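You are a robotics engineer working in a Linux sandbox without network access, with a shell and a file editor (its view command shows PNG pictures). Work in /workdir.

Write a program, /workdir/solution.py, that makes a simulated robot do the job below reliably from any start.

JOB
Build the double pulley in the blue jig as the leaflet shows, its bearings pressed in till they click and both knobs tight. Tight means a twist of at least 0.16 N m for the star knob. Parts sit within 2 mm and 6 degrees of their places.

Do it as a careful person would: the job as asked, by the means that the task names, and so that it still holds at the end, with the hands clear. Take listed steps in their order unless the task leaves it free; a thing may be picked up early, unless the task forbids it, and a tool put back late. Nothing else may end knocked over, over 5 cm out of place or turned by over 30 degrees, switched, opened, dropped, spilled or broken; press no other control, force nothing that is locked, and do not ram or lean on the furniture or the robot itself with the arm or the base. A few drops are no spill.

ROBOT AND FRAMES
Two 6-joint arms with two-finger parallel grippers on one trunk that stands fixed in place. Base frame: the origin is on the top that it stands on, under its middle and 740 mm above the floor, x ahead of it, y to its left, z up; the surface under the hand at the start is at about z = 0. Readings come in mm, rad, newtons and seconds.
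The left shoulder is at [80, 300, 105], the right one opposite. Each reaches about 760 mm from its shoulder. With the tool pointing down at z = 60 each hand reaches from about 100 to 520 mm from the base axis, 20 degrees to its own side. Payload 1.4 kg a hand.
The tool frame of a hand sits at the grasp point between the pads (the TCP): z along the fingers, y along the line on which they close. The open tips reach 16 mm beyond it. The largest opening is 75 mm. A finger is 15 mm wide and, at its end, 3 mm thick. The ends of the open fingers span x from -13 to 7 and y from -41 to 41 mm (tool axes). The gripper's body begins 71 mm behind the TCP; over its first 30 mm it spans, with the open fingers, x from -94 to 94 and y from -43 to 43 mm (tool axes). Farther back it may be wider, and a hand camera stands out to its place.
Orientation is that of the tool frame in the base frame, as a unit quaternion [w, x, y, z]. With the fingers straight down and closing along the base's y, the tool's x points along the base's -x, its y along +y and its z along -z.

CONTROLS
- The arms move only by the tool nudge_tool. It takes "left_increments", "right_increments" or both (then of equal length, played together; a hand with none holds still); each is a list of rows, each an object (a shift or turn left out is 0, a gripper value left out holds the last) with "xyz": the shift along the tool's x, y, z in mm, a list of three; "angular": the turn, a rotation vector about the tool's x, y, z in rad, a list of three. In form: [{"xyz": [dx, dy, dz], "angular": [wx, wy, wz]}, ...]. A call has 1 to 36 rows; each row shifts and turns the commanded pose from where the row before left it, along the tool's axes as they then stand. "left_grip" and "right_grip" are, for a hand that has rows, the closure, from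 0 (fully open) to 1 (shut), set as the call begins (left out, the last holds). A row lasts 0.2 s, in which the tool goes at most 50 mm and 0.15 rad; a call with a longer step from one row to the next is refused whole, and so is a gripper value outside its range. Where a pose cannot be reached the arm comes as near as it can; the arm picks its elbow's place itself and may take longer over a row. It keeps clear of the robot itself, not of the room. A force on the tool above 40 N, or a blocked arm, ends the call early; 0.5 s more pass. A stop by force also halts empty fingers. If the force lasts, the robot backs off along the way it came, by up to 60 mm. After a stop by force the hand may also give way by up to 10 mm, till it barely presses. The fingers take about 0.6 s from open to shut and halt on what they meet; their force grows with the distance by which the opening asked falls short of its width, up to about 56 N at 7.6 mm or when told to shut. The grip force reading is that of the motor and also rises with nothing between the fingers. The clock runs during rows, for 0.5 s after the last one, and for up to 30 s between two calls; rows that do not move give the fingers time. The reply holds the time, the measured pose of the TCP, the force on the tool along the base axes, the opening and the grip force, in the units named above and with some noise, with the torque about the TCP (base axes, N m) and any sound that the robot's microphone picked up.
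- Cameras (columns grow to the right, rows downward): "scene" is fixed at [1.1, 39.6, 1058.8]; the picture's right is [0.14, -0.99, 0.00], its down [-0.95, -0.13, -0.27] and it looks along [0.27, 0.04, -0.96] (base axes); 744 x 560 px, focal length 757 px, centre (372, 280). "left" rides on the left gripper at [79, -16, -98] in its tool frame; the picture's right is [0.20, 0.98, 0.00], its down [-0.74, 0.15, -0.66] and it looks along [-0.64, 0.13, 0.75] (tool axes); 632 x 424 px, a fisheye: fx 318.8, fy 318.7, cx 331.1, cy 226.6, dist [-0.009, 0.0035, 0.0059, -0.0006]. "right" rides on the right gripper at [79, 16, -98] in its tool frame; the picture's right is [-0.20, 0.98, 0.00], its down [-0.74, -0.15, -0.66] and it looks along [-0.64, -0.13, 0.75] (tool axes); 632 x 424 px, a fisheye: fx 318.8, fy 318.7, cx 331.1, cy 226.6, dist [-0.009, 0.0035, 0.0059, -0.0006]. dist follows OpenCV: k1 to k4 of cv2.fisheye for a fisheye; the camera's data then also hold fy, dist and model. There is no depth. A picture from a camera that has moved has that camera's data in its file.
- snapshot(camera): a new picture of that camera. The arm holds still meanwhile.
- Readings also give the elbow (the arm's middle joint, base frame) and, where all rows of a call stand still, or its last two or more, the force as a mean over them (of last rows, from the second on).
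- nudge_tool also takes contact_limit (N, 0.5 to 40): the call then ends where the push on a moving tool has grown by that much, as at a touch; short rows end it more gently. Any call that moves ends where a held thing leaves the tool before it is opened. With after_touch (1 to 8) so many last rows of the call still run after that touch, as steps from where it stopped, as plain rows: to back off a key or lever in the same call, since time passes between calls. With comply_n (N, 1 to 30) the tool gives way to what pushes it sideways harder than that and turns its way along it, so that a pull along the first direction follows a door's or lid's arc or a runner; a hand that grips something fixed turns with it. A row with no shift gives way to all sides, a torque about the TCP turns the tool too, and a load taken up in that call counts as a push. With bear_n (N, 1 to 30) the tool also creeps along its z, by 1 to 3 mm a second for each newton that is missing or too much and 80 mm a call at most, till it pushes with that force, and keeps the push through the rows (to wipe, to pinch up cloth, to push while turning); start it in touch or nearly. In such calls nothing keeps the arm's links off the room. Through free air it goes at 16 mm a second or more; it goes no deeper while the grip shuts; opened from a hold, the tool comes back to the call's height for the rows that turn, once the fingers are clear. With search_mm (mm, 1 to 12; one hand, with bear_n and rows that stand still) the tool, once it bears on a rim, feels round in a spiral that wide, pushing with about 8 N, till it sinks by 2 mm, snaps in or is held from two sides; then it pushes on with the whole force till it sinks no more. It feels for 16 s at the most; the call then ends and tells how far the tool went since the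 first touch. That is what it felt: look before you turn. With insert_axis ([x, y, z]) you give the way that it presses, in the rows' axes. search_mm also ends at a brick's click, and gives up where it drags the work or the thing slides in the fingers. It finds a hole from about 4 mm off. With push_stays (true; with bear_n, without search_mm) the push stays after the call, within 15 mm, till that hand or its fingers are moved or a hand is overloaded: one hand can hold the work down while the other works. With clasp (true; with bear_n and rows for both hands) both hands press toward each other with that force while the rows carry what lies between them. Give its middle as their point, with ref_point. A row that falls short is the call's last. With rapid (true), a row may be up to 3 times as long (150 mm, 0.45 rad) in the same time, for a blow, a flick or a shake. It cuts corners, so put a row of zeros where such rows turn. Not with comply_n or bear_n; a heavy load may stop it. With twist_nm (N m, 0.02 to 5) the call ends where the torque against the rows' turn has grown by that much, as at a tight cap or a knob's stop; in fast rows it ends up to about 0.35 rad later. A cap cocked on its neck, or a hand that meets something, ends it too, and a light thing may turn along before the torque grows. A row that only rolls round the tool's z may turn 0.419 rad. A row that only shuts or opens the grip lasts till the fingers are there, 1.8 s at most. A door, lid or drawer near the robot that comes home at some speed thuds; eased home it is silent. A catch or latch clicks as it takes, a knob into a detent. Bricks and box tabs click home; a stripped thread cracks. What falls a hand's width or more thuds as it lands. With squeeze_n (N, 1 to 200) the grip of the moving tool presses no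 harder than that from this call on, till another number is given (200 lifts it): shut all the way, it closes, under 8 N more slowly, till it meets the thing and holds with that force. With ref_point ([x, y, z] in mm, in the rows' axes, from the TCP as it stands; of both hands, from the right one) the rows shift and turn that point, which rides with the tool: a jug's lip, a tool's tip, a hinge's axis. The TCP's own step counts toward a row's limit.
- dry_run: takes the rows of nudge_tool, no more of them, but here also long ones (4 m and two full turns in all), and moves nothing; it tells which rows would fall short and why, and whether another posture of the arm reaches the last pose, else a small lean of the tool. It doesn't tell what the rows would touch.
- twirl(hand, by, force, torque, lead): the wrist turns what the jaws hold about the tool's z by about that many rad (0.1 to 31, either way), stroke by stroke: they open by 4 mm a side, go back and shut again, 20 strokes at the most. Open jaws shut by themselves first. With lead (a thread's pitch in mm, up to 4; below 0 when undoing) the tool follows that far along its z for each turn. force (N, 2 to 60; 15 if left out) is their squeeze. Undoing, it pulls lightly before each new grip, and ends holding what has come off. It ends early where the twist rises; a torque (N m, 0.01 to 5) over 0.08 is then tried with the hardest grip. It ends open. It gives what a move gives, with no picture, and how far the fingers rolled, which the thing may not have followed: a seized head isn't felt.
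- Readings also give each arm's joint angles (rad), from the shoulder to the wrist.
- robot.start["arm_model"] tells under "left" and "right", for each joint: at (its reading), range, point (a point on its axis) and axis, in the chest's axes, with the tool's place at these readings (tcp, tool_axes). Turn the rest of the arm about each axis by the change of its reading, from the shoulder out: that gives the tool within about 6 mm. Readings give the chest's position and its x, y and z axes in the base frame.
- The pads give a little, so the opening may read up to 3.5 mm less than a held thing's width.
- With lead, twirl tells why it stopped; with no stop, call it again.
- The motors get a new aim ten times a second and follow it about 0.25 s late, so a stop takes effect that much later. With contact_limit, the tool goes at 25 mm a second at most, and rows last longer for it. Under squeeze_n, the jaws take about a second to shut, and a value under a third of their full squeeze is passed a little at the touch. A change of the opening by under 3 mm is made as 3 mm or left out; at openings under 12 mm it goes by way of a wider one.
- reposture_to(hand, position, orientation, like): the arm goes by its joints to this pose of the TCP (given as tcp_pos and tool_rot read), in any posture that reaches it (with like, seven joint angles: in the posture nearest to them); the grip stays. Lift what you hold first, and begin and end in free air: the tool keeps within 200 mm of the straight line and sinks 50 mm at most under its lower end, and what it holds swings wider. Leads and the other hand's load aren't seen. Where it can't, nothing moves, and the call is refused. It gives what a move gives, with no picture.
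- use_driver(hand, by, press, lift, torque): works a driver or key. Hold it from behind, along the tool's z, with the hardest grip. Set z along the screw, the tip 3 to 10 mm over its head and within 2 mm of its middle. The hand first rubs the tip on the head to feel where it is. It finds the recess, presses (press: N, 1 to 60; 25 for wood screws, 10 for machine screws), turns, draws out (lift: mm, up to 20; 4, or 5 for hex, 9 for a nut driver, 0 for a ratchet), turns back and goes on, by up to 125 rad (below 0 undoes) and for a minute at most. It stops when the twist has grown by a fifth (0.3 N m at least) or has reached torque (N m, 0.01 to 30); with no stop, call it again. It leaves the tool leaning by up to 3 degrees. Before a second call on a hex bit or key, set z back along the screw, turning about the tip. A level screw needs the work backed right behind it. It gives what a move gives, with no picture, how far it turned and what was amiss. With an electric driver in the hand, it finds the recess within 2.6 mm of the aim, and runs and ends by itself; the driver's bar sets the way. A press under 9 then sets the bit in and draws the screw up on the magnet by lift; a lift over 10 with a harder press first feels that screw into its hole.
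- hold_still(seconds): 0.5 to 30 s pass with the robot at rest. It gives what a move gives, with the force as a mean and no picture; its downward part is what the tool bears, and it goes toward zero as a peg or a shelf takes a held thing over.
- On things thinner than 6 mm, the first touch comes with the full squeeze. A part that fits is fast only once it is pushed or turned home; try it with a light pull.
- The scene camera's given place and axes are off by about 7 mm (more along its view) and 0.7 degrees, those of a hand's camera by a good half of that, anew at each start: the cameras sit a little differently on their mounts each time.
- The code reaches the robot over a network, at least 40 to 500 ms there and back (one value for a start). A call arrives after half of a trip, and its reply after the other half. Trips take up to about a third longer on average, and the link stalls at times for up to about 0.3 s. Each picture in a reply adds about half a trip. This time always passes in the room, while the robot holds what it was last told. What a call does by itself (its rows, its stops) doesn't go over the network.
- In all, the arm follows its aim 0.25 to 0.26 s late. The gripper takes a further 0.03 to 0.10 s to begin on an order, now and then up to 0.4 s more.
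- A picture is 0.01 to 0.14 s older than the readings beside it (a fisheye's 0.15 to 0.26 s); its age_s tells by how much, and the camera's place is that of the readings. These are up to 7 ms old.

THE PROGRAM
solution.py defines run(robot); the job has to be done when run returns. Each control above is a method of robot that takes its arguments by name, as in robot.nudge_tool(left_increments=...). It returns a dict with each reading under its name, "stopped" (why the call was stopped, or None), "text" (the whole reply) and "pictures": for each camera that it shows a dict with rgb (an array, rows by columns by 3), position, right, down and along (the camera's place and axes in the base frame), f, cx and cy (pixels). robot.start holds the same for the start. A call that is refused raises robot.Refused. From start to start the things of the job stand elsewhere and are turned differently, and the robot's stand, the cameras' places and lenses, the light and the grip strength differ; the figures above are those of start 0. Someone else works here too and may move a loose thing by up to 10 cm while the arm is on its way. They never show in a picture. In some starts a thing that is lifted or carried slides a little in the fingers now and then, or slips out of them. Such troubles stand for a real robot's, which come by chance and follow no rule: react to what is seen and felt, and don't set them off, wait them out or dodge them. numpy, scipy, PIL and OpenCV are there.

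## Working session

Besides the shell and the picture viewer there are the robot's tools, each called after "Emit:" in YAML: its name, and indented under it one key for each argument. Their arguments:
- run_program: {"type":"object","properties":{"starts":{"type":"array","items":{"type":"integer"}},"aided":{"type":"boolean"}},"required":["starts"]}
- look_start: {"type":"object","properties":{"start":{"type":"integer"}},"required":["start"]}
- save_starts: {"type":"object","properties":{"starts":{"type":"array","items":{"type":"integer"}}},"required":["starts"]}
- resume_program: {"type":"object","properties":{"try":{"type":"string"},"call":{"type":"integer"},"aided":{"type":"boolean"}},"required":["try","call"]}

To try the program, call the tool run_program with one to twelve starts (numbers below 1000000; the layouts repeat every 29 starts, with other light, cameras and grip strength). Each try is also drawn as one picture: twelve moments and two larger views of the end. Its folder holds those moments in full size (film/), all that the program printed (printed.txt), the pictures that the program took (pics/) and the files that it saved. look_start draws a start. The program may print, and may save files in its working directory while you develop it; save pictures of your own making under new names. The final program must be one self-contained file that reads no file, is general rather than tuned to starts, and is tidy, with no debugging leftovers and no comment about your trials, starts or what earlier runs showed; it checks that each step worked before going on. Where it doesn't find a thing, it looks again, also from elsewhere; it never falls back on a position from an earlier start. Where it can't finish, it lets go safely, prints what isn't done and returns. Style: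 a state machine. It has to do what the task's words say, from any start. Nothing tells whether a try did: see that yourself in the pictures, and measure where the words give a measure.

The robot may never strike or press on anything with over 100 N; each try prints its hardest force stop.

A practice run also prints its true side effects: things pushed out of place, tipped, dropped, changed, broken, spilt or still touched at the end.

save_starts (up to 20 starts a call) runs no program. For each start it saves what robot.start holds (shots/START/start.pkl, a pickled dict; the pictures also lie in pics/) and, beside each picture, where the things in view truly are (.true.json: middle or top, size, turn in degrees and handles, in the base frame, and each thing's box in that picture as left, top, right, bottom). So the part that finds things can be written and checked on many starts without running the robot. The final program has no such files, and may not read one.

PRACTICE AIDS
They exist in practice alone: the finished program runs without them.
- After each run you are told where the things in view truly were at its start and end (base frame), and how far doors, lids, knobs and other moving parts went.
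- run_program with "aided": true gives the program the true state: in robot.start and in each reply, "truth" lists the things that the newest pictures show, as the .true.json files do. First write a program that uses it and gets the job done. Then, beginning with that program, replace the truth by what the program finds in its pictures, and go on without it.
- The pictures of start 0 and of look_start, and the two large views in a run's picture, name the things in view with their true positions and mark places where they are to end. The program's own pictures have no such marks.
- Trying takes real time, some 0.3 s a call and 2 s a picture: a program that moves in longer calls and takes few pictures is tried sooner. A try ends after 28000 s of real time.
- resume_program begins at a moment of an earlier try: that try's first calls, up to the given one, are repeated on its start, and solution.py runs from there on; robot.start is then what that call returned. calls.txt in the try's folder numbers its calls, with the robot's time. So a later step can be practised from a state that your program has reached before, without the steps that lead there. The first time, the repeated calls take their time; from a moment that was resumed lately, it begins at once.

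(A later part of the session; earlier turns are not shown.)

```bash
cd /workdir && cat src/40_model.py src/45_arm.py
```

```text
# ----------------------------------------------------------------------------
# Where a hand truly is, learnt from pictures of the jig.
# ----------------------------------------------------------------------------

class ArmModel:
    """The hand's true pose for read joint angles: offsets, sag and play of the joints, and the arm's seat."""

    SPREAD = np.concatenate([np.radians([4, 3, 3, 3, 3, 3]), np.radians([0.05, 0.08, 0.5, 1.2]), np.radians([0.15, 0.15]),
                             [25, 25, 1.5], [1.0, 1.0, 1.0], np.radians([0.4, 0.4, 0.4])])
    USUAL = np.concatenate([np.zeros(6), np.radians([0, 0, 0.75, 2.2]), np.radians([0.1, 0.03]), np.zeros(9)])

    def __init__(self, side, mount):
        self.side, self.mount = side, mount
        self.terms = self.USUAL.copy()
        self.sights = []

    def errors(self, joints, play, terms):
        errors = terms[:6] + 0 * joints
        errors[..., 1:5] += terms[6:10] * gravity_torques(self.side, joints)[..., 1:5]
        errors[..., [0, 5]] -= terms[10:12] * np.asarray(play)
        return errors

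    def hand(self, joints, play=(0, 0), terms=None):
        terms = self.terms if terms is None else terms
        tool = forward(self.side, joints + self.errors(joints, play, terms))
        return shifted(tool, terms[12:15]) @ small_pose(terms[15:])

    def joints(self, hand, play=(0, 0)):
        """The joint readings at which the hand is truly at these poses."""
        true = backward(self.side, shifted(hand @ inverse(small_pose(self.terms[15:])), -self.terms[12:15]))
        return true - self.errors(true - self.errors(true, play, self.terms), play, self.terms)

    def learn(self, picture, corners, seen):
        """Adds a picture in which points with known places were seen at these places in the camera's frame."""
        self.sights.append((picture.joints, picture.play, corners, seen))
        joints, play, corners, seen = (np.array(column) for column in zip(*self.sights))
        seen = seen / norm(seen)[..., None]

        def residuals(x):
            cameras = self.hand(joints, play, self.USUAL + x * self.SPREAD) @ self.mount
            local = apply(inverse(cameras), corners)
            return np.concatenate([(local / norm(local)[..., None] - seen).ravel() / 0.003, x])

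        robust = np.concatenate([np.full(seen.size, 3.0), np.full(len(self.SPREAD), 30.0)])
        x = least_squares(residuals, (self.terms - self.USUAL) / self.SPREAD, 4, robust if len(seen) > 3 else None)
        self.terms = self.USUAL + x * self.SPREAD
        self.misfit = residuals(x)[:seen.size].reshape(len(seen), -1).std(1)


# ----------------------------------------------------------------------------
# An arm: moves to true poses, grips and looks.
# ----------------------------------------------------------------------------

FULL_OPENING = 75.0
TIP_POINT = np.array([0.0, 0.0, TIP])


class Setback(Exception):
    """A step did not work."""


class Dropped(Setback):
    """The held part has left the fingers."""


def turn_between(first, second):
    return np.arccos(np.clip(((first[..., :3, :3] * second[..., :3, :3]).sum((-1, -2)) - 1) / 2, -1, 1))


class Arm:
    def __init__(self, robot, side):
        self.robot, self.side = robot, side
        self.joints, self.play, self.clicks = None, np.zeros(2), 0
        self.read(robot.start)
        self.aim = self.tool
        self.model = ArmModel(side, inverse(self.tool) @ Picture(robot.start['pictures'][side]).pose)
        self.load = None

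    def read(self, reply):
        w, x, y, z = reply[self.side + '_tool_rot']
        self.tool = pose(reply[self.side + '_tcp_pos'], Rotation.from_quat([x, y, z, w]).as_matrix())
        self.opening = reply[self.side + '_gripper_width']
        self.force = np.array(reply[self.side + '_wrist_force'])
        self.reply_force = reply[self.side + '_gripper_force']
        self.torque = np.array(reply[self.side + '_ft_torque'])
        self.stopped = reply['stopped']
        self.clicks += any(line.startswith('heard') and ('snap' in line or 'click' in line) for line in reply['text'].splitlines())
        self.passes(backward(self.side, self.tool))

    def passes(self, joints):
        """Keeps track of the side on which the first and the last joint have taken up their play."""
        if self.joints is not None:
            self.play = np.clip(self.play + (joints - self.joints)[[0, 5]] / 0.0018, -1, 1)
        self.joints = joints

    @property
    def hand(self):
        return self.model.hand(self.joints, self.play)

    def room(self, hands):
        return joint_room(self.model.joints(hands))

    def within_reach(self, hands):
        """These poses, leaning away from the shoulder about the fingertips as far as the joints need it."""
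        tips = apply(hands, TIP_POINT[None])[..., 0, :]
        outward = (tips - shoulder(self.side)) * [1, 1, 0]
        axis = np.cross(outward / norm(outward)[..., None], UP)
        result, room = hands.copy(), self.room(hands)
        for lean in np.arange(0.04, 1.0, 0.04):
            if np.all(room > 0.05):
                break
            rot = from_rotvec(lean * axis) @ hands[..., :3, :3]
            leaning = pose(tips - TIP * rot[..., 2], rot)
            better = (room <= 0.05) & (self.room(leaning) > room)
            result = np.where(better[..., None, None], leaning, result)
            room = self.room(result)
        return result

    def send(self, path, opening=None, onward=False, wait=0, **options):
        """Runs through joint angles after wait still rows, from where the arm is or, if onward, from its last aim."""
        path = np.reshape(path, (-1, 6))
        tools = np.concatenate([(self.aim if onward else self.tool)[None], forward(self.side, path)])
        rows = [{}] * wait + [{'xyz': step[:3, 3].tolist(), 'angular': to_rotvec(step[:3, :3]).tolist()}
                              for step in inverse(tools[:-1]) @ tools[1:]]
        if opening is not None:
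            options[self.side + '_grip'] = float(np.clip(1 - opening / FULL_OPENING, 0, 1))
        for first in range(0, len(rows), 36):
            reply = self.robot.nudge_tool(**{self.side + '_increments': rows[first:first + 36]}, **options)
            if reply['stopped']:
                break
        for joints in path[:-1] if len(path) > 3 and not reply['stopped'] else ():
            self.passes(joints)
        self.read(reply)
        self.aim = self.tool if self.stopped else tools[-1]
        if self.load is not None and opening is None and self.opening < 0.6 * self.load.kind.width:
            raise Dropped('the %s slipped out of the %s hand' % (self.load.kind.name, self.side))

    def glide(self, waypoints, opening=None):
        """Goes through free air by way of these joint angles, starting and ending gently."""
        corners = np.vstack([self.joints, waypoints])
        dense = np.vstack([np.linspace(a, b, 20, endpoint=False) for a, b in zip(corners, corners[1:])] + [corners[-1]])
        tools = forward(self.side, dense)
        effort = np.max([norm(np.diff(tools[:, :3, 3], axis=0)) / 36, turn_between(tools[:-1], tools[1:]) / 0.115,
                         np.abs(np.diff(dense, axis=0)).max(1) / 0.14], 0)
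        spent = np.concatenate([[0], np.cumsum(effort + 1e-6)])
        shares = np.cumsum([0.5] + [1.0] * int(spent[-1]) + [0.5, 0.2])
        path = np.stack([np.interp(shares / shares[-1] * spent[-1], spent, column) for column in dense.T], 1)
        self.send(path, opening)
        if self.stopped:
            raise Setback('the %s arm was stopped on its way' % self.side)

    def line(self, target, step, start=None):
        """Joint angles along the straight line to a true pose, at most step apart."""
        start = self.hand if start is None else start
        turn, shift = to_rotvec(start[:3, :3].T @ target[:3, :3]), target[:3, 3] - start[:3, 3]
        count = int(np.ceil(max(norm(shift) / step, norm(turn) / 0.11, 0.5)))
        shares = np.arange(1, count + 1)[:, None] / count
        hands = pose(start[:3, 3] + shares * shift, start[:3, :3] @ from_rotvec(shares * turn))
        moves = (self.model.joints(target, self.play) - self.joints)[[0, 5]]
        path = self.model.joints(hands, np.where(np.abs(moves) > 0.0006, np.sign(moves), self.play))
        if joint_room(path).min() < -0.02:
            raise Setback('out of the %s arm\'s reach' % self.side)
        return path

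    def off(self, target):
        """How far the fingertips are from where a pose has them: mostly the miss to the side."""
        miss = apply(self.hand, TIP_POINT) - apply(target, TIP_POINT)
        return norm(miss * [1, 1, 0.4]) + 10 * turn_between(self.hand, target)

    def move(self, target, within=2.0, step=20.0, tries=3, opening=None):
        """Goes straight through free air to a true pose, and corrects till it is that near."""
        for _ in range(tries):
            self.send(self.line(target, step), opening)
            opening = None
            if self.stopped:
                raise Setback('the %s arm was stopped on its way' % self.side)
            if self.off(target) < within:
                break

    def push(self, target, step=4.0, **options):
        """Shifts the aim straight to a true pose; what is in the way bears the soft joints' force."""
        start = self.model.hand(backward(self.side, self.aim), self.play)
        self.send(self.line(target, step, start), onward=True, **options)

    def set_jaws(self, opening):
        self.send([], opening, True, 1)

    def look(self):
        picture = Picture(self.robot.snapshot(camera=self.side)['pictures'][self.side])
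        picture.joints, picture.play, picture.opening = self.joints, self.play, self.opening
        return self.place_picture(picture)

    def place_picture(self, picture):
        """Sets a picture's pose and hidden part by what is known of the arm by now."""
        picture.pose = self.model.hand(picture.joints, picture.play) @ self.model.mount
        picture.hidden[:] = 0
        hide_fingers(picture, self.model.mount, picture.opening)
        return picture

    def find_fingers(self, pictures):
        """Finds the camera's true seat on the hand from pictures of the open fingers."""
        for picture in pictures:
            picture.hidden[:] = 0
        fits = [fit_fingers(picture, self.model.mount, picture.opening) for picture in pictures]
        shifts = [fit.x for fit in fits if fit.share > max(0.45, 0.8 * max(other.share for other in fits))]
        if not shifts:
            raise Setback('the %s fingers do not show' % self.side)
        self.model.mount = pose(-np.median(shifts, 0)) @ self.model.mount

    def tucked(self, swing, roll=0.0, radius=230.0):
        """A high pose near the shoulder; swing and roll count outward from straight ahead."""
        swing, roll = SIDES[self.side] * np.asarray(swing), SIDES[self.side] * np.asarray(roll)
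        place = np.stack([radius * np.cos(swing), radius * np.sin(swing), 55 + 0 * swing], -1) + shoulder(self.side)
        return pose(place, tool_rot(swing + roll))
```

```bash
cd /workdir && cat src/50_room.py src/60_survey.py
```

```text
# ----------------------------------------------------------------------------
# The room: what lies where, and how near a hand would come to it.
# ----------------------------------------------------------------------------

LEAFLET_HALF, LEAFLET_SLOPE, LEAFLET_LENGTH = 210.0, np.radians(60), 297.0


def hand_points(opening):
    """Points on the lower side of the fingers, the gripper, its camera and the wrist."""
    points = [(x, sign * (opening / 2 + y), z) for sign in (-1, 1)
              for z, far, thick in ((16, -6.4, 2.8), (4, -16, 5), (-11, -29, 7.6), (-24, -41, 13), (-37, -52, 18), (-55, -52, 25))
              for x in np.linspace(6.4, far, 3) for y in (0, thick)]
    points += [(x, y, z) for x in (-94, -60, -20, 20, 60, 94) for y in (-43, 0, 43) for z in (-71, -101)]
    points += [(x, y, z) for x in (-92, -44, 4) for y in (-48, 0, 48) for z in (-160, -240)]
    return np.array(points)


class Thing:
    """A part that lies loose, or seems to."""

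    def __init__(self, kind, where):
        self.kind, self.pose = kind, where
        self.belief = self.quality = 0.0
        self.failures = 0


class Room:
    """A map of the table in the base frame, built up from the hands' pictures."""

    CELL, LOW, HIGH = 4.0, np.array([-160.0, -800.0]), np.array([880.0, 800.0])
    MARGINS = ((2, 8.0), (7, 1.0), (14, 0.3), (24, 0.1), (8, 1.5))

    def __init__(self):
        self.cells = Plan.grid(self.LOW, self.HIGH, self.CELL)
        self.forget_ground()
        self.jig = self.leaflet = None
        self.things = []
        self.built = []
        self.shoulders = {side: shoulder(side)[:2] for side in SIDES}

    def forget_ground(self):
        self.flat, self.bare, self.white, self.seen, self.searched = np.zeros((5,) + self.cells.shape[:2], np.float32)

    def add_ground(self, picture):
        plan, eye = Plan(picture, self.LOW, self.HIGH, self.CELL), picture.pose[:3, 3]
        near = norm(self.cells - eye[:2]) < 2.2 * eye[2]
        seen = near * plan.level(0)[1]
        self.seen += seen
        self.bare += seen * plan.layer('table', 0, 0)
        self.white += seen * plan.layer('white', 3, 0)
        self.flat = np.maximum(self.flat, near * plan.layer('table wood jig paint', 0, 0))
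        return plan

    def find_leaflet(self, plan):
        """Places the leaflet where white begins behind bare table, beyond the jig; returns how well it fits."""
        bare, white = ((layer + 0.1) / (self.seen + 0.3) for layer in (self.bare, self.white))
        local = apply(inverse(self.jig), np.dstack([self.cells, 0 * self.seen]))
        behind, best = (np.abs(local[..., 0] - 200) < 100) & (np.abs(local[..., 1]) < 120), (0.0, None)
        for yaw in yaw_of(self.jig) + np.radians(np.arange(-15, 16, 1.5)):
            def strip(layer, near, far, inner, outer):
                def shape(x, y):
                    ahead, aside = x * np.cos(yaw) + y * np.sin(yaw), np.abs(y * np.cos(yaw) - x * np.sin(yaw))
                    return (ahead > near) & (ahead < far) & (aside >= inner) & (aside < outer)
                return plan.mean(layer, outer + 20, shape)
            score = (strip(white, 2, 16, 0, LEAFLET_HALF) * strip(bare, -16, -2, 0, LEAFLET_HALF) * behind
                     * (1 - 0.3 * strip(white, 2, 16, LEAFLET_HALF + 5, LEAFLET_HALF + 40)))
            if score.max() > best[0]:
                best = score.max(), flat_pose(*self.cells[np.unravel_index(score.argmax(), score.shape)], yaw)
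        self.leaflet = best[1]
        return best[0]

    def on_leaflet(self, place, margin=0.0):
        local = apply(inverse(self.leaflet), place)
        return (local[..., 0] > -margin) & (np.abs(local[..., 1]) < LEAFLET_HALF + margin)

    def in_jig(self, place, margin=0.0):
        return (np.abs(apply(inverse(self.jig), place)[..., :2]) < JIG_HALF + margin).all(-1)

    def add_parts(self, picture, middle=None, reach=280, kinds=KINDS):
        """Notes the loose parts that a picture shows."""
        eye = picture.pose[:3, 3]
        middle = picture.on_level(picture.centre * [1, 0.5], 0) if middle is None else middle
        for kind, score, fit in find_parts(picture, kinds, middle, reach):
            place, distance = fit.pose[:3, 3], norm(fit.local[:3, 3])
            if fit.share < kind.least_share or distance > 400 or self.on_leaflet(place) or self.in_jig(place):
                continue
            thing = next((thing for thing in self.things if thing.kind is kind
                          and norm(thing.pose[:2, 3] - place[:2]) < 14), None)
            if thing is None:
                thing = Thing(kind, fit.pose)
                self.things.append(thing)
            quality = fit.merit * min(1.0, score / 0.6) * min(1.0, 260 / distance) ** 2
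            thing.belief += quality
            if quality > thing.quality:
                thing.quality, thing.pose = quality, flat_pose(*place[:2], yaw_of(fit.pose), kind.rests_at)
        if kinds is KINDS:
            inside = cv2.erode(picture.open_view(), np.ones((31, 31)), borderValue=0)
            pixels = picture.project(np.dstack([self.cells, 10 + 0 * self.seen]))
            self.searched += picture.sample(inside, pixels) * (norm(self.cells - eye[:2]) < min(250, 1.15 * eye[2]))

    def loose(self, kind):
        """The parts of a kind that are believed in, the surest first."""
        sure = [thing for thing in self.things if thing.kind is kind and thing.belief > 0.45 and not any(
            other.belief > thing.belief and norm(other.pose[:2, 3] - thing.pose[:2, 3]) < 18 for other in self.things)]
        return sorted(sure, key=lambda thing: -thing.belief)

    def heights(self, without=None, open_axles=()):
        """Maps of how high things stand, widened by each of the margins; the last is of unknown clutter."""
        points = np.dstack([self.cells, 0 * self.seen])
        known, heights = np.zeros((2,) + self.seen.shape, np.float32)

        def stand(where, height):
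            heights[where] = np.maximum(heights[where], height[where] if np.ndim(height) else height)

        axles = apply(self.jig, AXLES[list(open_axles)]) if open_axles else np.zeros((0, 3))
        built = [thing for thing in self.built if np.all(norm(axles[:, :2] - thing.pose[:2, 3]) > 45)]
        for thing in built + [thing for kind in KINDS for thing in self.loose(kind)]:
            local = apply(inverse(thing.pose), points)
            gap = norm(local[..., :2]) - thing.kind.radius
            if thing.kind is PLATE:
                gap = (np.abs(local[..., :2]) - [68, 28]).max(-1)
            known[gap < 14] = 1
            if thing is not without:
                stand(gap < 0, thing.pose[2, 3] + thing.kind.height)
        strange = (self.flat < 0.5) & (self.seen > 0.5) & (known == 0)
        if self.jig is not None:
            strange &= ~self.in_jig(points, 10)
            stand(self.in_jig(points), JIG_TOP)
        if self.leaflet is not None:
            ahead = apply(inverse(self.leaflet), points)[..., 0]
            strange &= ~self.on_leaflet(points, 16)
            stand(self.on_leaflet(points, 6), np.minimum((ahead + 6) * np.tan(LEAFLET_SLOPE), LEAFLET_LENGTH))
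        post = np.mean(list(self.shoulders.values()), 0) - [60, 0]
        stand(norm(self.cells - post) < 58, 80)
        stand(norm(self.cells - post) < 42, 900)
        for place in self.shoulders.values():
            stand(norm(self.cells - place) < 52, 170)
        clutter = np.float32(82) * cv2.morphologyEx(strange.astype(np.uint8), cv2.MORPH_OPEN, np.ones((7, 7)))
        sizes = [2 * round(margin / self.CELL) + 1 for margin, _ in self.MARGINS]
        return np.array([cv2.dilate(layer, cv2.getStructuringElement(cv2.MORPH_ELLIPSE, (size, size)))
                         for layer, size in zip([heights] * (len(sizes) - 1) + [clutter], sizes)])

    def crowding(self, heights, hands, points):
        """For poses of a hand with points on it: 0 if they are well clear, 8 or more if they would touch."""
        points = apply(hands, points)
        index = np.clip(np.round((points[..., :2] - self.LOW) / self.CELL), 0, np.array(self.seen.shape) - 1).astype(int)
        under = heights[:, index[..., 0], index[..., 1]]
        return sum(cost * ((layer > 0) & (points[..., 2] < layer + margin / 2)).any(-1)
                   for layer, (margin, cost) in zip(under, self.MARGINS))


# ----------------------------------------------------------------------------
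# The workplace: both arms, their ways through the room, and looking round.
# ----------------------------------------------------------------------------

TRAVEL_HEIGHT = 88.0


def mesh(*ranges):
    return [grid.ravel() for grid in np.meshgrid(*ranges, indexing='ij')]


class Workplace:
    def __init__(self, robot):
        self.room = Room()
        self.arms = [Arm(robot, side) for side in SIDES]
        self.parked = set()
        self.clear_views = {}

    def points(self, arm):
        """Points on a hand and on what it holds."""
        points = hand_points(max(arm.opening, 30))
        if arm.load is None:
            return points
        return np.vstack([points, apply(arm.load.pose, arm.load.kind.underside())])

    def fly(self, arm, target, opening=None):
        """Takes a hand to a high pose by the clearest of several ways."""
        self.parked.discard(arm.side)
        start, end = arm.joints, arm.model.joints(target)
        if joint_room(end) < -0.02:
            raise Setback('out of the %s arm\'s reach' % arm.side)
        near = arm.model.joints(arm.tucked(0.0))
        raised = arm.model.joints(arm.within_reach(shifted(arm.model.hand((start + end) / 2), 45 * UP)))
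        drawn_in = [np.concatenate([joints[:1], near[1:5], joints[5:]]) for joints in (start, end, (start + end) / 2)]
        ways = [[end], [raised, end], [drawn_in[2], end], [drawn_in[0], drawn_in[1], end]]
        heights, points, costs = self.room.heights(), self.points(arm), []
        for rank, way in enumerate(ways):
            corners = np.vstack([start] + way)
            hands = arm.model.hand(np.vstack([np.linspace(a, b, 24) for a, b in zip(corners, corners[1:])]))
            lowest = apply(hands, points)[..., 2].min(-1)
            dip = max(0.0, min(lowest[0], lowest[-1], 70.0) - 6 - lowest.min())
            reachable = joint_room(np.array(way)).min() > -0.02
            costs.append(self.room.crowding(heights, hands, points).max() + 0.05 * dip + 0.08 * rank if reachable else np.inf)
        note('fly', arm.side, np.array(costs))
        arm.glide(ways[int(np.argmin(costs))], opening)

    def above(self, arm, hand, overhang=0.0):
        """The pose at travelling height over a pose of the hand."""
        tips = apply(hand, TIP_POINT[None])[..., 0, 2]
        return arm.within_reach(shifted(hand, np.maximum(TRAVEL_HEIGHT + overhang - tips, 0)[..., None] * UP))

    def rise(self, arm):
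        """Lifts a hand straight up to travelling height, leaning only where it must."""
        hand = arm.hand
        lowest = apply(hand, self.points(arm))[:, 2].min()
        if lowest < TRAVEL_HEIGHT - 12:
            lifts = np.linspace(0, TRAVEL_HEIGHT - 5 - lowest, 8)[1:]
            arm.glide(arm.model.joints(arm.within_reach(shifted(hand, lifts[:, None] * UP))))

    def park(self, arm):
        if arm.side not in self.parked:
            self.rise(arm)
            self.fly(arm, arm.tucked(0.35, 0.0, 215))
            self.parked.add(arm.side)

    def make_way_for(self, arm):
        for other in self.arms:
            if other is not arm:
                self.park(other)

    def shows(self, arm, hands, points):
        """For poses of the open hand, which points its camera would show."""
        picture, view = self.clear_views[arm.side]
        local = apply(inverse(hands @ arm.model.mount), points)
        return picture.sample(view, picture.project_local(local)) > 0.9

    def free(self, arm, hands):
        """Those of the poses that the open hand reaches with room to spare."""
        hands = hands[arm.room(hands) > 0.06]
        return hands[self.room.crowding(self.room.heights(), hands, hand_points(FULL_OPENING)) < 0.05]

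    def sight_jig(self, arm, picture, known):
        """Learns the arm's errors from the jig, if the picture shows all its sides."""
        fit = fit_jig(picture, self.room.jig, 8, 0.04, (20, 12, 7, 4)) if known else None
        if fit is None or fit.sides.min() < 6 or fit.sides.sum() < 55:
            fit = find_jig(picture)
        if fit is not None:
            if self.room.jig is None:
                yaw = wrap(yaw_of(fit.pose), np.pi)
                self.room.jig = flat_pose(*fit.pose[:2, 3], yaw)
            corners = np.roll(JIG_CORNERS, 2 * (fit.pose[:2, 0] @ self.room.jig[:2, 0] < 0), 0)
            arm.model.learn(picture, apply(self.room.jig, JIG_CORNERS), apply(fit.local, corners))

    def first_look(self, arm):
        """Looks round from near the shoulder, till the fingers and the jig are found."""
        pictures = []
        for count, (swing, roll) in enumerate(((0.1, 0), (-0.5, 0), (-0.95, -0.2), (-0.75, -0.8), (-0.2, -0.5),
                                               (-1.2, 0.3), (-0.7, 0.5), (-1.1, -0.7), (0.4, 0)), 1):
            self.fly(arm, arm.tucked(swing, roll), FULL_OPENING)
            pictures.append(arm.look())
            if count == 3:
                arm.find_fingers(pictures)
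                view = arm.place_picture(pictures[0]).open_view()
                self.clear_views[arm.side] = pictures[0], cv2.erode(view, np.ones((21, 21)), borderValue=0)
            for picture in pictures if count == 3 else pictures[3:][-1:]:
                self.sight_jig(arm, arm.place_picture(picture), False)
            if len(arm.model.sights) >= 2 or (arm.model.sights and count >= 5):
                return [arm.place_picture(picture) for picture in pictures]
        raise Setback('the %s hand does not see the jig' % arm.side)

    def learn_arm(self, arm):
        """Looks at the jig in postures as unlike as possible."""
        yaw, pitch, height, back, aside = mesh(np.arange(-2.6, 2.7, 0.2), (-0.15, 0.05, 0.25, 0.45), (100, 130, 160),
                                               (-40, -10, 20, 50, 90, 140), (-40, 0, 40))
        offsets = np.stack([-back - 170 * np.tan(pitch), aside, height], -1)
        hands = self.free(arm, pose(self.room.jig[:3, 3] + (spin(2, yaw) @ offsets[..., None])[..., 0], tool_rot(yaw, pitch)))
        rim = np.vstack([np.linspace(a, b, 6) for a, b in zip(JIG_CORNERS, np.roll(JIG_CORNERS, 1, 0))])
        shown = self.shows(arm, hands, apply(self.room.jig, rim)).reshape(-1, 4, 6).sum(-1)
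        hands = hands[(shown.min(1) >= 3) & (shown.sum(1) >= 20)]

        def traits(joints):
            return np.concatenate([joints * [2, 2, 2, 2, 3, 1], gravity_torques(arm.side, joints)[..., 3:5] * 1.5], -1)

        choices, taken, pictures = traits(arm.model.joints(hands)), [sight[0] for sight in arm.model.sights], []
        picks = []
        for _ in range(min(6, len(hands))):
            picks.append(norm(choices[:, None] - traits(np.array(taken))).min(1).argmax())
            taken.append(arm.model.joints(hands[picks[-1]]))
        for pick in sorted(picks, key=lambda pick: choices[pick, 5] * SIDES[arm.side]):
            self.fly(arm, arm.within_reach(hands[pick]))
            pictures.append(arm.look())
            self.sight_jig(arm, pictures[-1], True)
        note('learnt', arm.side, len(hands), arm.model.misfit, np.degrees(arm.model.terms[:12]), arm.model.terms[12:18])
        if len(arm.model.sights) < 4:
            raise Setback('the %s hand saw too little of the jig' % arm.side)
        return pictures

    def survey(self):
        """Finds the jig and the leaflet, learns both arms' errors, and notes the parts seen on the way."""
        seen = []
        for arm in self.arms:
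            self.park(arm)
        for arm in self.arms:
            self.make_way_for(arm)
            pictures = self.first_look(arm)
            for picture in pictures:
                plan = self.room.add_ground(picture)
            self.room.find_leaflet(plan)
            seen += [(arm, picture) for picture in pictures + self.learn_arm(arm)]
            self.room.shoulders[arm.side] = shoulder(arm.side)[:2] + arm.model.terms[12:14]
        self.room.forget_ground()
        for arm, picture in seen:
            plan = self.room.add_ground(arm.place_picture(picture))
        fit = self.room.find_leaflet(plan)
        note('jig', self.room.jig[:2, 3], yaw_of(self.room.jig), 'leaflet', fit, self.room.leaflet[:2, 3], yaw_of(self.room.leaflet))
        for _, picture in seen:
            self.room.add_parts(picture)

    def search(self, kinds, near=None):
        """Takes one more picture, of the part of the table that has been searched least, or round a place."""
        room, best = self.room, (0.0, None, None)
        cells = np.dstack([room.cells, 10 + 0 * room.seen])[::5, ::5].reshape(-1, 3)
        reach = np.min([norm(cells[:, :2] - place) for place in room.shoulders.values()], 0)
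        worth = (0.25 ** room.searched * (room.seen < 0.5) + 0.25 ** room.searched * (room.seen >= 0.5)
                 * cv2.dilate(room.bare / (room.seen + 0.01), np.ones((9, 9))))[::5, ::5].ravel()
        worth *= (reach > 90) * ramp(-reach, -720, -450) * (cells[:, 0] > 0) * ~room.on_leaflet(cells) * ~room.in_jig(cells)
        if near is not None:
            worth *= np.where(norm(cells[:, :2] - near[:2]) < 120, 1.0, 0.02)
        cells, worth = cells[worth > 1e-4], worth[worth > 1e-4]
        for arm in self.arms:
            swing, roll, radius = mesh(np.arange(-1.6, 1.3, 0.2), np.arange(-1.8, 1.9, 0.6), (190, 250, 310, 370, 430, 500))
            hands = self.free(arm, arm.within_reach(arm.tucked(swing, roll, radius)))
            hands = hands[hands[:, 1, 3] * SIDES[arm.side] > -60]
            eyes = (hands @ arm.model.mount)[:, None, :3, 3]
            close = norm(cells[:, :2] - eyes[..., :2]) < np.minimum(250, 1.15 * eyes[..., 2])
            gains = (self.shows(arm, hands, cells) * close) @ worth * (0.6 if arm.side in self.parked else 1.0)
            if len(gains) and gains.max() > best[0]:
                best = gains.max(), arm, hands[gains.argmax()]
        _, arm, hand = best
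        if arm is None:
            raise Setback('nowhere left to look')
        self.make_way_for(arm)
        self.rise(arm)
        self.fly(arm, hand, FULL_OPENING)
        picture = arm.look()
        room.add_ground(picture)
        room.add_parts(picture)
```

```bash
cd /workdir && cat src/70_handling.py; cat dev/rec.py; cat tmp/m1.py
```

```text
# ----------------------------------------------------------------------------
# Taking parts up and putting them on.
# ----------------------------------------------------------------------------

BOLT_TOP = BOLT.seat + BOLT.height
YAWS = np.radians(np.arange(0, 360, 10))
PITCHES = np.array([-0.3, -0.15, 0.0, 0.1, 0.2, 0.3, 0.4, 0.5, 0.6, 0.7])


def turned(yaws):
    return pose(rot=spin(2, yaws))


def entry_level(kind):
    """The height of a part's underside where it first meets what it goes onto."""
    return COLLAR_TOP if kind is BOLT else BOLT_TOP


def seat_pose(kind, axle, level):
    """A part's pose in the jig's frame; the plates lie across both axles, their round ends to the right."""
    return flat_pose(0, 0, -np.pi / 2, level) if kind is PLATE else flat_pose(*AXLES[axle, :2], 0.0, level)


def seat_turns(kind):
    """The turns about its axis with which a part may be put on."""
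    return YAWS[::6] if kind is BOLT else YAWS[:1] if kind is PLATE else YAWS


def grip_yaws(kind):
    return YAWS[::18] if kind is PLATE else np.radians(np.arange(0, 360, 36)) if kind is KNOB else YAWS


class Handling(Workplace):
    def strain(self, arm, hands, lift, heights, points):
        """The cost of coming straight down by lift to these poses of a hand."""
        shape, hands = hands.shape[:-2], hands.reshape(-1, 4, 4)
        room = np.minimum(arm.room(hands), arm.room(shifted(hands, lift * UP)))
        cost = np.where(room > 0.04, 0.6 * ramp(-room, -0.2, -0.04), np.inf)
        able = np.isfinite(cost)
        cost[able] += self.room.crowding(heights, hands[able], points)
        return cost.reshape(shape)

    def grip_costs(self, arm, kind, where, without):
        """All grips on a part at a pose, by pitch and yaw, and what each costs."""
        pitch, yaw = np.meshgrid(PITCHES, grip_yaws(kind), indexing='ij')
        grips = kind.grip(yaw, pitch)
        cost = self.strain(arm, where @ grips, 22, self.room.heights(without), hand_points(kind.gape))
        return grips, cost + 5 * pitch ** 2 + np.where(pitch < 0, 0.3 if kind is PLATE else np.inf, 0)

    def seat_costs(self, arm, kind, axle, grips):
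        """For each grip, the cost of putting the part on with each of its turns."""
        seats = self.room.jig @ seat_pose(kind, axle, kind.seat) @ turned(seat_turns(kind))
        heights = self.room.heights(open_axles=(0, 1) if kind is PLATE else (axle,))
        lift = entry_level(kind) - kind.seat + (36 if kind is BOLT else 10)
        return self.strain(arm, seats @ grips[..., None, :, :], lift, heights, hand_points(kind.width + 10))

    def best_grip(self, arm, thing, axle):
        grips, cost = self.grip_costs(arm, thing.kind, thing.pose, thing)
        able = np.isfinite(cost)
        if not able.any():
            return np.inf, None
        cost = cost[able] + self.seat_costs(arm, thing.kind, axle, grips[able]).min(-1)
        return cost.min(), grips[able][cost.argmin()]

    def look_at(self, arm, thing, reaches):
        """Sets a loose part's pose by a new picture; False if it isn't there."""
        picture = arm.look()
        fit = settle(picture, thing.kind, thing.pose, reaches)
        tag(fit=fit.local, kind=thing.kind.name, hand=arm.hand, cam=picture.pose, opening=arm.opening)
        note('look_at', thing.kind.name, fit.share, fit.merit, fit.pose[:3, 3] - thing.pose[:3, 3], np.degrees(wrap(yaw_of(fit.pose) - yaw_of(thing.pose))))
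        if fit.share < thing.kind.least_share:
            return False
        thing.pose = fit.pose
        return True

    def pick(self, arm, thing, grip):
        kind = thing.kind
        self.make_way_for(arm)
        self.rise(arm)
        self.fly(arm, self.above(arm, thing.pose @ grip), kind.gape)
        if not self.look_at(arm, thing, (12, 6, 3, 2)):
            raise Setback('not there')
        near = shifted(thing.pose @ grip, 20 * UP)
        lifts = np.linspace(max(arm.hand[2, 3] - near[2, 3], 0), 0, 5)[1:]
        arm.glide(arm.model.joints(arm.within_reach(shifted(near, lifts[:, None] * UP))))
        note('near off', arm.hand[:3, 3] - near[:3, 3])
        if not self.look_at(arm, thing, (6, 3, 2)):
            raise Setback('not there')
        target = thing.pose @ grip
        arm.move(target, 0.7, 8, contact_limit=10)
        note('grasp off', arm.hand[:3, 3] - target[:3, 3], arm.force)
        hand = arm.hand
        arm.set_jaws(0, squeeze_n=20)
        note('gripped', arm.opening, arm.reply_force, arm.hand[:3, 3] - hand[:3, 3], arm.force)
        held = inverse(hand) @ thing.pose
        held[1, 3] = 0
        arm.load = Thing(kind, held)
        self.room.things.remove(thing)
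        self.rise(arm)
        self.look_in_hand(arm, arm.look(), (2, 0.5, 1.0, 0.01, 0.04, 0.1))

    def look_in_hand(self, arm, picture, spread):
        kind, hand = arm.load.kind, arm.hand
        part = hand @ arm.load.pose
        axes = np.stack([np.cross(hand[:3, 1], part[:3, 2]), hand[:3, 1], part[:3, 2]], 1)
        pivot = pose(apply(part, kind.touch_level * UP), Rotation.from_matrix(axes).as_matrix())
        fit = kind.fit(picture, part, spread, (8, 4, 2, 2), pivot)
        tag(fit=fit.local, kind=kind.name, hand=hand, cam=picture.pose, opening=arm.opening)
        note('in hand', fit.share, fit.merit, fit.x[:3], np.degrees(fit.x[3:]), (inverse(hand) @ fit.pose)[:3, 3], arm.opening, truths(kind.name))
        arm.load.pose = inverse(hand) @ fit.pose

    def see_jig(self, picture):
        """The jig's pose as a picture from close by has it."""
        fit = fit_jig(picture, self.room.jig, 2.0, 0.006, (8, 4), False)
        tag(jig=fit.local)
        note('jig', fit.sides, fit.x[:3], np.degrees(fit.x[3:]))
        return fit.pose

    def put_on(self, arm, axle):
        kind = arm.load.kind
        costs = self.seat_costs(arm, kind, axle, inverse(arm.load.pose))
        turn = turned(seat_turns(kind)[costs.argmin()])
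        entry = entry_level(kind)

        def hand_for(jig, level):
            return jig @ seat_pose(kind, axle, level) @ turn @ inverse(arm.load.pose)

        jig = self.room.jig
        self.fly(arm, self.above(arm, hand_for(jig, entry + 12), max(kind.tip_level, 0)))
        near = hand_for(jig, entry + 5)
        lifts = np.linspace(max(arm.hand[2, 3] - near[2, 3], 0), 0, 5)[1:]
        arm.glide(arm.model.joints(arm.within_reach(shifted(near, lifts[:, None] * UP))))
        picture = arm.look()
        self.look_in_hand(arm, picture, (1, 0.3, 0.5, 0.005, 0.01, 0.02))
        jig = self.see_jig(picture)
        for k, off in enumerate(OFFS):
            d = off * np.array([np.cos(k * 2.2), np.sin(k * 2.2), 0])
            arm.move(shifted(hand_for(jig, entry + 2), d), 0.7, 8, 5)
            m0 = arm.hand[:3, 3] - hand_for(jig, entry)[:3, 3]
            arm.move(shifted(hand_for(jig, entry - 6), d), 0.7, 3, 1, contact_limit=8)
            note('TOL', off, m0, arm.hand[:3, 3] - hand_for(jig, entry)[:3, 3], arm.force, bool(arm.stopped))
            if off:
                arm.move(shifted(hand_for(jig, entry + 3), d), 1.5, 8, 1)
        picture = arm.look()
        self.look_in_hand(arm, picture, (1, 0.3, 0.5, 0.005, 0.01, 0.02))
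        arm.move(hand_for(jig, kind.seat - 5), 0.7, 5, 1, contact_limit=8)
        note('down', arm.hand[:3, 3] - hand_for(jig, 0)[:3, 3], arm.force, bool(arm.stopped))
        arm.look()
        note(truths(kind.name))
        arm.set_jaws(min(arm.opening + 12, 75))
        arm.load = None
        self.rise(arm)
        picture = arm.look()
        jig = self.see_jig(picture)
        fit = kind.fit(picture, jig @ seat_pose(kind, axle, kind.seat), (0.5, 0.5, 4, 0, 0, 0.1), (6, 3, 2))
        tag(fit=fit.local, kind=kind.name)
        note('placed', fit.share, (inverse(jig) @ fit.pose)[:3, 3], truths(kind.name))

    def do(self, kind, axle):
        options = [(*self.best_grip(arm, thing, axle), arm, thing) for thing in self.room.loose(kind)[:2] for arm in self.arms]
        cost, grip, arm, thing = min(options, key=lambda option: option[0])
        note('DO', kind.name, axle, arm.side, np.array([option[0] for option in options]), thing.pose[:2, 3])
        self.pick(arm, thing, grip)
        checkpoint(self, 'picked')
        self.put_on(arm, axle)
        checkpoint(self, 'placed')


# development only: records every call
import pickle as _pk, time as _tm, traceback as _tb, os as _os
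class Recorder:
    def __init__(s,robot,n=0):
        s._r=robot;s.Refused=robot.Refused;s.start=robot.start;s.log=[];s.notes=open('notes.txt','w');s.n=n;s.truth=None;s.t0=_tm.time();s.t=0
        s._add('start',{},robot.start)
    def __reduce__(s): return (int,())
    def _add(s,name,kw,r):
        r2={k:v for k,v in r.items() if k!='pictures'};r2['pictures']={}
        for c,p in r['pictures'].items():
            r2['pictures'][c]={k:v for k,v in p.items() if k!='rgb'};r2['pictures'][c]['png']=cv2.imencode('.jpg',p['rgb'],[cv2.IMWRITE_JPEG_QUALITY,97,cv2.IMWRITE_JPEG_SAMPLING_FACTOR,cv2.IMWRITE_JPEG_SAMPLING_FACTOR_444])[1]
        s.t=r.get('t',s.t)
        if r.get('truth'): s.truth=r['truth']
        s.log.append(dict(n=s.n,name=name,kw=kw,reply=r2,tags={}))
    def tag(s,**kw): s.log[-1]['tags'].update(kw)
    def note(s,*a):
        with np.printoptions(precision=2,suppress=True,linewidth=200): print(f'[{s.n} {s.t:.0f}s {_tm.time()-s.t0:.0f}]',*[round(float(x),2) if isinstance(x,(float,np.floating)) else x for x in a],file=s.notes,flush=True)
    def __getattr__(s,name):
        f=getattr(s._r,name)
        def call(**kw):
            s.n+=1
            try: r=f(**kw)
            except s.Refused as e: s.note('REFUSED',name,e);raise
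            s._add(name,kw,r)
            extra=[l for l in r['text'].split('\n') if not l.startswith(('t:','left_','right_','chest','taken')) and 'joints allow' not in l]
            if extra: s.note('  robot:',name,' | '.join(extra).split('; the commanded')[0].replace('the force on the tool changed by as much as was asked','contact'))
            return r
        return call
    def save(s): _pk.dump(s.log,open('log.pkl','wb'))
REC=None
def note(*a):
    if REC: REC.note(*a)
def tag(**kw):
    if REC: REC.tag(**kw)
def watchdog(seconds):
    import threading,os,signal
    def late(*a): raise KeyboardInterrupt('watchdog')
    try: signal.signal(signal.SIGALRM,late);signal.alarm(int(seconds))
    except Exception: pass
    t=threading.Timer(seconds+60,lambda:os._exit(3));t.daemon=True;t.start()
class _P(_pk.Pickler):
    def persistent_id(s,o):
        if isinstance(o,Kind): return 'kind:'+o.name
        if isinstance(o,type) and globals().get(o.__name__) is o: return 'class:'+o.__name__
        if o is REC: return 'robot:'
class _U(_pk.Unpickler):
    def persistent_load(s,i):
        k,n=i.split(':');return {x.name:x for x in KINDS}[n] if k=='kind' else globals()[n] if k=='class' else REC
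def checkpoint(job,label):
    import gzip
    if REC:
        with gzip.open(f'ck_{REC.n}.pkl','wb',1) as f: _P(f).dump(job)
        note('CHECKPOINT',label)
def restore(path):
    import gzip
    return _U(gzip.open(path,'rb')).load()
def truths(*names):
    return [(t['name'][:6],t['centre'],t['foot_top_z'],t['yaw'],t['tilt']) for t in (REC.truth or []) if t['name'] in names] if REC else []
def run(robot):
    global REC
    watchdog(500);robot=REC=Recorder(robot)
    try:
        w=Workplace(robot);w.survey()
        for k in range(14):
            missing=[kind for kind in KINDS if len(w.room.loose(kind))<2];note('missing',[m.name for m in missing])
            if not missing: break
            w.search(missing)
        for k in KINDS: note(k.name,[(t.pose[:2,3].round(),round(float(t.belief),1)) for t in w.room.things if t.kind is k])
        checkpoint(w,'surveyed');print(REC.n,k,_tm.process_time())
    except BaseException: print(_tb.format_exc()[-600:])
    robot.save()
```

```bash
cd /workdir && ls runs tmp; cat dev/off.py dev/tools.py dev/sol.py; sed -n '/^RESUME/,$p' runs/013_start7/solution.py
```

```text
runs:
003_start0
004_start0
004_start3
004_start8
005_start0
005_start10
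005_start13
005_start18
005_start20
005_start4
006_start0
006_start2
006_start7
007_start0
008_start7
009_start7
010_start7
011_start7
012_start7
013_start7
014_start7
015_start7

tmp:
a.png
b.png
ba1.py
ba2.py
c1.py
cal_005_start10.pkl
cal_005_start13.pkl
cal_005_start20.pkl
cal_005_start4.pkl
collect.py
det.pkl
det.py
det2.py
e1.py
e2.py
e3.py
f1.py
fine.py
fine2.py
fing.py
ft.py
k.py
lf.py
m.py
m1.py
m2.py
m3.py
poses.pkl
show.py
t.py
t1.py
top.py
v.py
v2.py
z.py
exec(open('/workdir/dev/tools.py').read())
exec(src())
def note(*a): pass
def tag(**k): pass
def readpose(r,side):
    w,x,y,z=r[side+'_tool_rot'];return pose(r[side+'_tcp_pos'],Rotation.from_quat([x,y,z,w]).as_matrix())
def views(run):
    L=load(run);st=L[0]['reply'];out=[];last=st;prev=st
    mount={s:inverse(readpose(st,s))@Picture(getpic(L[0],s)).pose for s in SIDES}
    for e in L[1:]:
        if e['name']!='snapshot': last=e['reply'];continue
        s=e['kw']['camera']
        if s=='scene': continue
        p=Picture(getpic(e));p.side=s;p.tags=e['tags'];p.n=e['n'];p.rep=last;p.read=p.pose.copy();p.mount=mount[s];p.truth=e['reply'].get('truth')
        p.joints=backward(s,p.pose@inverse(mount[s]));out.append(p)
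    return out,st
def drawfit(p,f,s=1,box=None):
    o=cv2.resize(np.clip(p.rgb()*150,0,255).astype(np.uint8),None,fx=s,fy=s,interpolation=cv2.INTER_CUBIC)
    px=p.project_local(apply(f.local,f.outline.points))
    for u,g in zip(px,f.good): cv2.circle(o,tuple(int(a) for a in ((u+.5)*s-.5)*16),16,(255,255,0) if g else (255,0,255),-1,cv2.LINE_AA,4)
    if box:
        c=px.mean(0);h=int(max(np.ptp(px,axis=0))/2+box)*s;c=(c*s).astype(int);o=cv2.copyMakeBorder(o,h,h,h,h,0)
        c=np.clip(c,0,[o.shape[1]-2*h,o.shape[0]-2*h]);o=o[c[1]:c[1]+2*h,c[0]:c[0]+2*h]
    return o
def hands(V):
    M={}
    for s in SIDES:
        P=[p for p in V if p.side==s]
        F=[fit_fingers(p,p.mount,75) for p in P[:5]]
        M[s]=pose(-np.median([f.x for f in F if f.share>.5],0))@P[0].mount
        for p in P: p.opening=p.rep[s+'_gripper_width'];hide_fingers(p,M[s],p.opening);p.hand=M[s]
    return M
RUNS=('005_start4','005_start10','005_start13','005_start20')
def calibrated(run,only=None):
    V,st=views(run);M=hands(V);jig=None;models={}
    for s in SIDES:
        m=models[s]=ArmModel(s,M[s]);prev=None;play=np.zeros(2)
        P=[p for p in V if p.side==s]
        for p in P:
            if prev is not None:
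                d=(p.joints-prev)[[0,5]];play=np.clip(play+d/.002,-1,1)
            prev=p.joints;p.play=play.copy();p.fit=None
            if p.tags['what'] in('survey','jig'):
                p.fit=f=find_jig(p)
                if f:
                    if jig is None: jig=flat_pose(*f.pose[:2,3],yaw_of(f.pose))
                    m.learn(p,apply(jig,JIG_CORNERS),apply(f.local,JIG_CORNERS))
        for p in P: p.pose=m.hand(p.joints,p.play)@m.mount
    return V,st,jig,models
def cached(run):
    import os
    f=f'/workdir/tmp/cal_{run}.pkl'
    if not os.path.exists(f): pickle.dump(calibrated(run),open(f,'wb'))
    return pickle.load(open(f,'rb'))
def shapefit(items,make,g0,free,spread=None,reach=3,gap=2,rounds=3):
    """items: (picture, local); make(g,eye)->Outline; free: per-item 6-vector prior spreads (0 = fixed)"""
    g=np.array(g0,float);X=np.zeros((len(items),6));idx=np.nonzero(free)[0];fr=np.array(free,float)[idx];n=len(g)
    eyes=[inverse(l)[:3,3] for p,l in items]
    for it in range(rounds):
        E=[find_edges(p,p.rgb(),p.open_view(),make(g,e),l@small_pose(x),reach,gap) for (p,l),e,x in zip(items,eyes,X)]
        def one(k,g,x):
            (p,l),(e,nn,ok,_)=items[k],E[k];xx=np.zeros(6);xx[idx]=x
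            return np.r_[((p.project_local(apply(l@small_pose(xx),make(g,eyes[k]).points))-e)*nn).sum(1)[ok],.3*x/fr]
        for _ in range(3):
            H=np.zeros((n,n));b=np.zeros(n);S=[];R=[]
            for k in range(len(items)):
                x=X[k,idx];r=one(k,g,x);w=1/(1+(r/.5)**2);R.append(r)
                A=np.stack([(one(k,g+d,x)-r)/1e-4 for d in np.eye(n)*1e-4],1)
                if len(idx):
                    B=np.stack([(one(k,g,x+d)-r)/1e-4 for d in np.eye(len(idx))*1e-4],1);Q=np.linalg.inv(B.T@(B*w[:,None]));C=A.T@(B*w[:,None])
                    H-=C@Q@C.T;b-=C@Q@B.T@(w*r);S.append((Q,C,B.T@(w*r)))
                H+=A.T@(A*w[:,None]);b+=A.T@(w*r)
            pr=(.3/np.array(spread if spread is not None else [5]*n))**2
            d=-np.linalg.solve(H+np.diag(pr),b+pr*(g-g0));g=g+d
            for k,(Q,C,c) in enumerate(S): X[k,idx]-=Q@(c+C.T@d)
    R=np.concatenate(R)
    return g,np.sqrt(np.diag(np.linalg.inv(H+np.diag(pr))))*.3,X,(len(R),np.median(np.abs(R)).round(2))
NAMES={k.name:k for k in KINDS}
def truth_of(V,st):
    T={}
    for t in list(st.get('truth') or [])+[t for p in V for t in (p.truth or [])]:
        if t['name'] in NAMES: T[(t['name'],round(t['centre'][0]/8),round(t['centre'][1]/8))]=t
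    out=[]
    for t in T.values():
        if not any(o['name']==t['name'] and norm(np.subtract(o['centre'],t['centre']))<10 for o in out): out.append(t)
    return out
def align(pairs):
    A,B=np.array(pairs).transpose(1,0,2)
    f=lambda x:(A@spin(2,x[2])[:2,:2].T+x[:2]-B).ravel()
    x=least_squares(f,[0,0,0],4);x=least_squares(f,x,8,3.);return flat_pose(x[0],x[1],x[2])
import pickle,numpy as np,cv2,json,glob,sys
np.set_printoptions(suppress=True,precision=2,linewidth=170)
def tile(ims,n,name='tmp/a.png',scale=1):
    H=max(i.shape[0] for i in ims);W=max(i.shape[1] for i in ims)
    ims=[cv2.copyMakeBorder(np.ascontiguousarray(i if i.ndim==3 else np.dstack([i]*3)).astype(np.uint8),0,H-i.shape[0],0,W-i.shape[1],0) for i in ims]
    while len(ims)%n: ims.append(ims[0]*0)
    o=np.vstack([np.hstack(ims[k:k+n]) for k in range(0,len(ims),n)])
    if scale!=1:o=cv2.resize(o,None,fx=scale,fy=scale,interpolation=cv2.INTER_AREA if scale<1 else cv2.INTER_CUBIC)
    cv2.imwrite('/workdir/'+name,o[:,:,::-1])
def shots(run):
    L=pickle.load(open(f'/workdir/runs/{run}/log.pkl','rb'));out=[];last=None
    for e in L:
        if e[0]=='nudge':last=e[-1]
        if e[0]=='snap' and e[1]!='scene': out.append(dict(side=e[1],pic=e[-1]['pictures'][e[1]],rep=last,truth=e[-1].get('truth')))
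    return out
def gn(res,x,groups=None,it=12,scale=.3,eps=1e-4):
    x=np.array(x,float)
    for _ in range(it):
        r=res(x);Jm=np.zeros((len(r),len(x)))
        for j in range(len(x)):
            d=np.zeros(len(x));d[j]=eps;Jm[:,j]=(res(x+d)-r)/eps
        w=1/(1+(r/scale)**2)
        H=Jm.T@(Jm*w[:,None]);x=x-np.linalg.solve(H+1e-9*np.eye(len(x)),Jm.T@(w*r))
    return x,res(x),np.sqrt(np.diag(np.linalg.inv(H+1e-9*np.eye(len(x)))))
def load(run):
    L=pickle.load(open(f'/workdir/runs/{run}/log.pkl','rb'))
    return L
def getpic(e,cam=None):
    P=e['reply']['pictures'];cam=cam or list(P)[0];p=dict(P[cam]);p['rgb']=cv2.imdecode(p.pop('png'),1);return p
def src(*names):
    return ''.join(open(f).read() for f in sorted(glob.glob('/workdir/src/*.py')) if not names or any(n in f for n in names))
exec(open('/workdir/dev/off.py').read());exec(open('/workdir/dev/rec.py').read())
def note(*a): print(*a)
RESUME=['011_start7', '658']
def knob(w,axle):
    kind=KNOB
    options=[(*w.best_grip(arm,thing,axle),arm,thing) for thing in w.room.loose(kind)[:2] for arm in w.arms[axle:axle+1]]
    cost,grip,arm,thing=min(options,key=lambda o:o[0]);note('cost',cost)
    w.pick(arm,thing,grip)
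    turns=YAWS;jig=w.room.jig
    def hand_for(jig,level,t): return jig@pose(AXLES[axle]+np.asarray(level)[...,None]*UP,spin(2,t))@inverse(arm.load.pose)
    J=arm.model.joints(hand_for(jig,61,turns))
    ok=joint_room(J)>.06;t=turns[ok][np.argmax(J[ok,5])]
    w.fly(arm,w.above(arm,hand_for(jig,73,t),8))
    arm.move(hand_for(jig,66,t),1)
    p=arm.look();w.look_in_hand(arm,p,(1,.3,.5,.005,.01,.02));jig=w.see_jig(p)
    arm.move(hand_for(jig,63,t),.6,8,5)
    arm.send(arm.line(hand_for(jig,56,t),2));note('down',arm.hand[:3,3]-hand_for(jig,0,t)[:3,3],arm.force)
    def rep(l): 
        m=inverse(jig@pose(AXLES[axle]))@arm.hand@arm.load.pose
        note(l,np.degrees(wrap(yaw_of(m)-t)),m[:3,3],arm.force,arm.torque,arm.joints[5],arm.opening)
    level=57;S=np.radians(216)
    for stroke in range(14):
        n=12 if stroke else 26;sh=np.arange(1,n+1)/n
        arm.send(arm.model.joints(hand_for(jig,level-.9*sh,t-S*sh),(0,-1)),0,onward=True,wait=2,twist_nm=.3,rapid=True,squeeze_n=200);level-=.9*(stroke>0)-1*(stroke==0);rep('turn')
        if stroke<2 or arm.stopped: arm.look();note(truths(kind.name))
        if arm.stopped:
            now=t+wrap(yaw_of(inverse(jig)@arm.hand@arm.load.pose)-t+S/2)-S/2
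            arm.aim=arm.tool
            for k in range(14):
                now-=.03
                arm.send(arm.model.joints(hand_for(jig,level,now),(0,-1)),onward=True);rep('more')
                if k%4==0: arm.look();note(truths(kind.name))
            break
        sh=np.arange(1,11)/10
        arm.send(arm.model.joints(hand_for(jig,level+0*sh,t-S+S*sh),(0,1)),50,onward=True,wait=2,rapid=True);rep('back')
    arm.set_jaws(50);arm.load=None;w.rise(arm);arm.look();note(truths(kind.name))
def run(robot):
    global REC
    watchdog(1500);robot=REC=Recorder(robot,int(RESUME[1]))
    try:
        w=restore(f'/workdir/runs/{RESUME[0]}/ck_{RESUME[1]}.pkl');w.__class__=Handling
        knob(w,0)
    except BaseException: print(_tb.format_exc()[-300:])
    robot.save()
```

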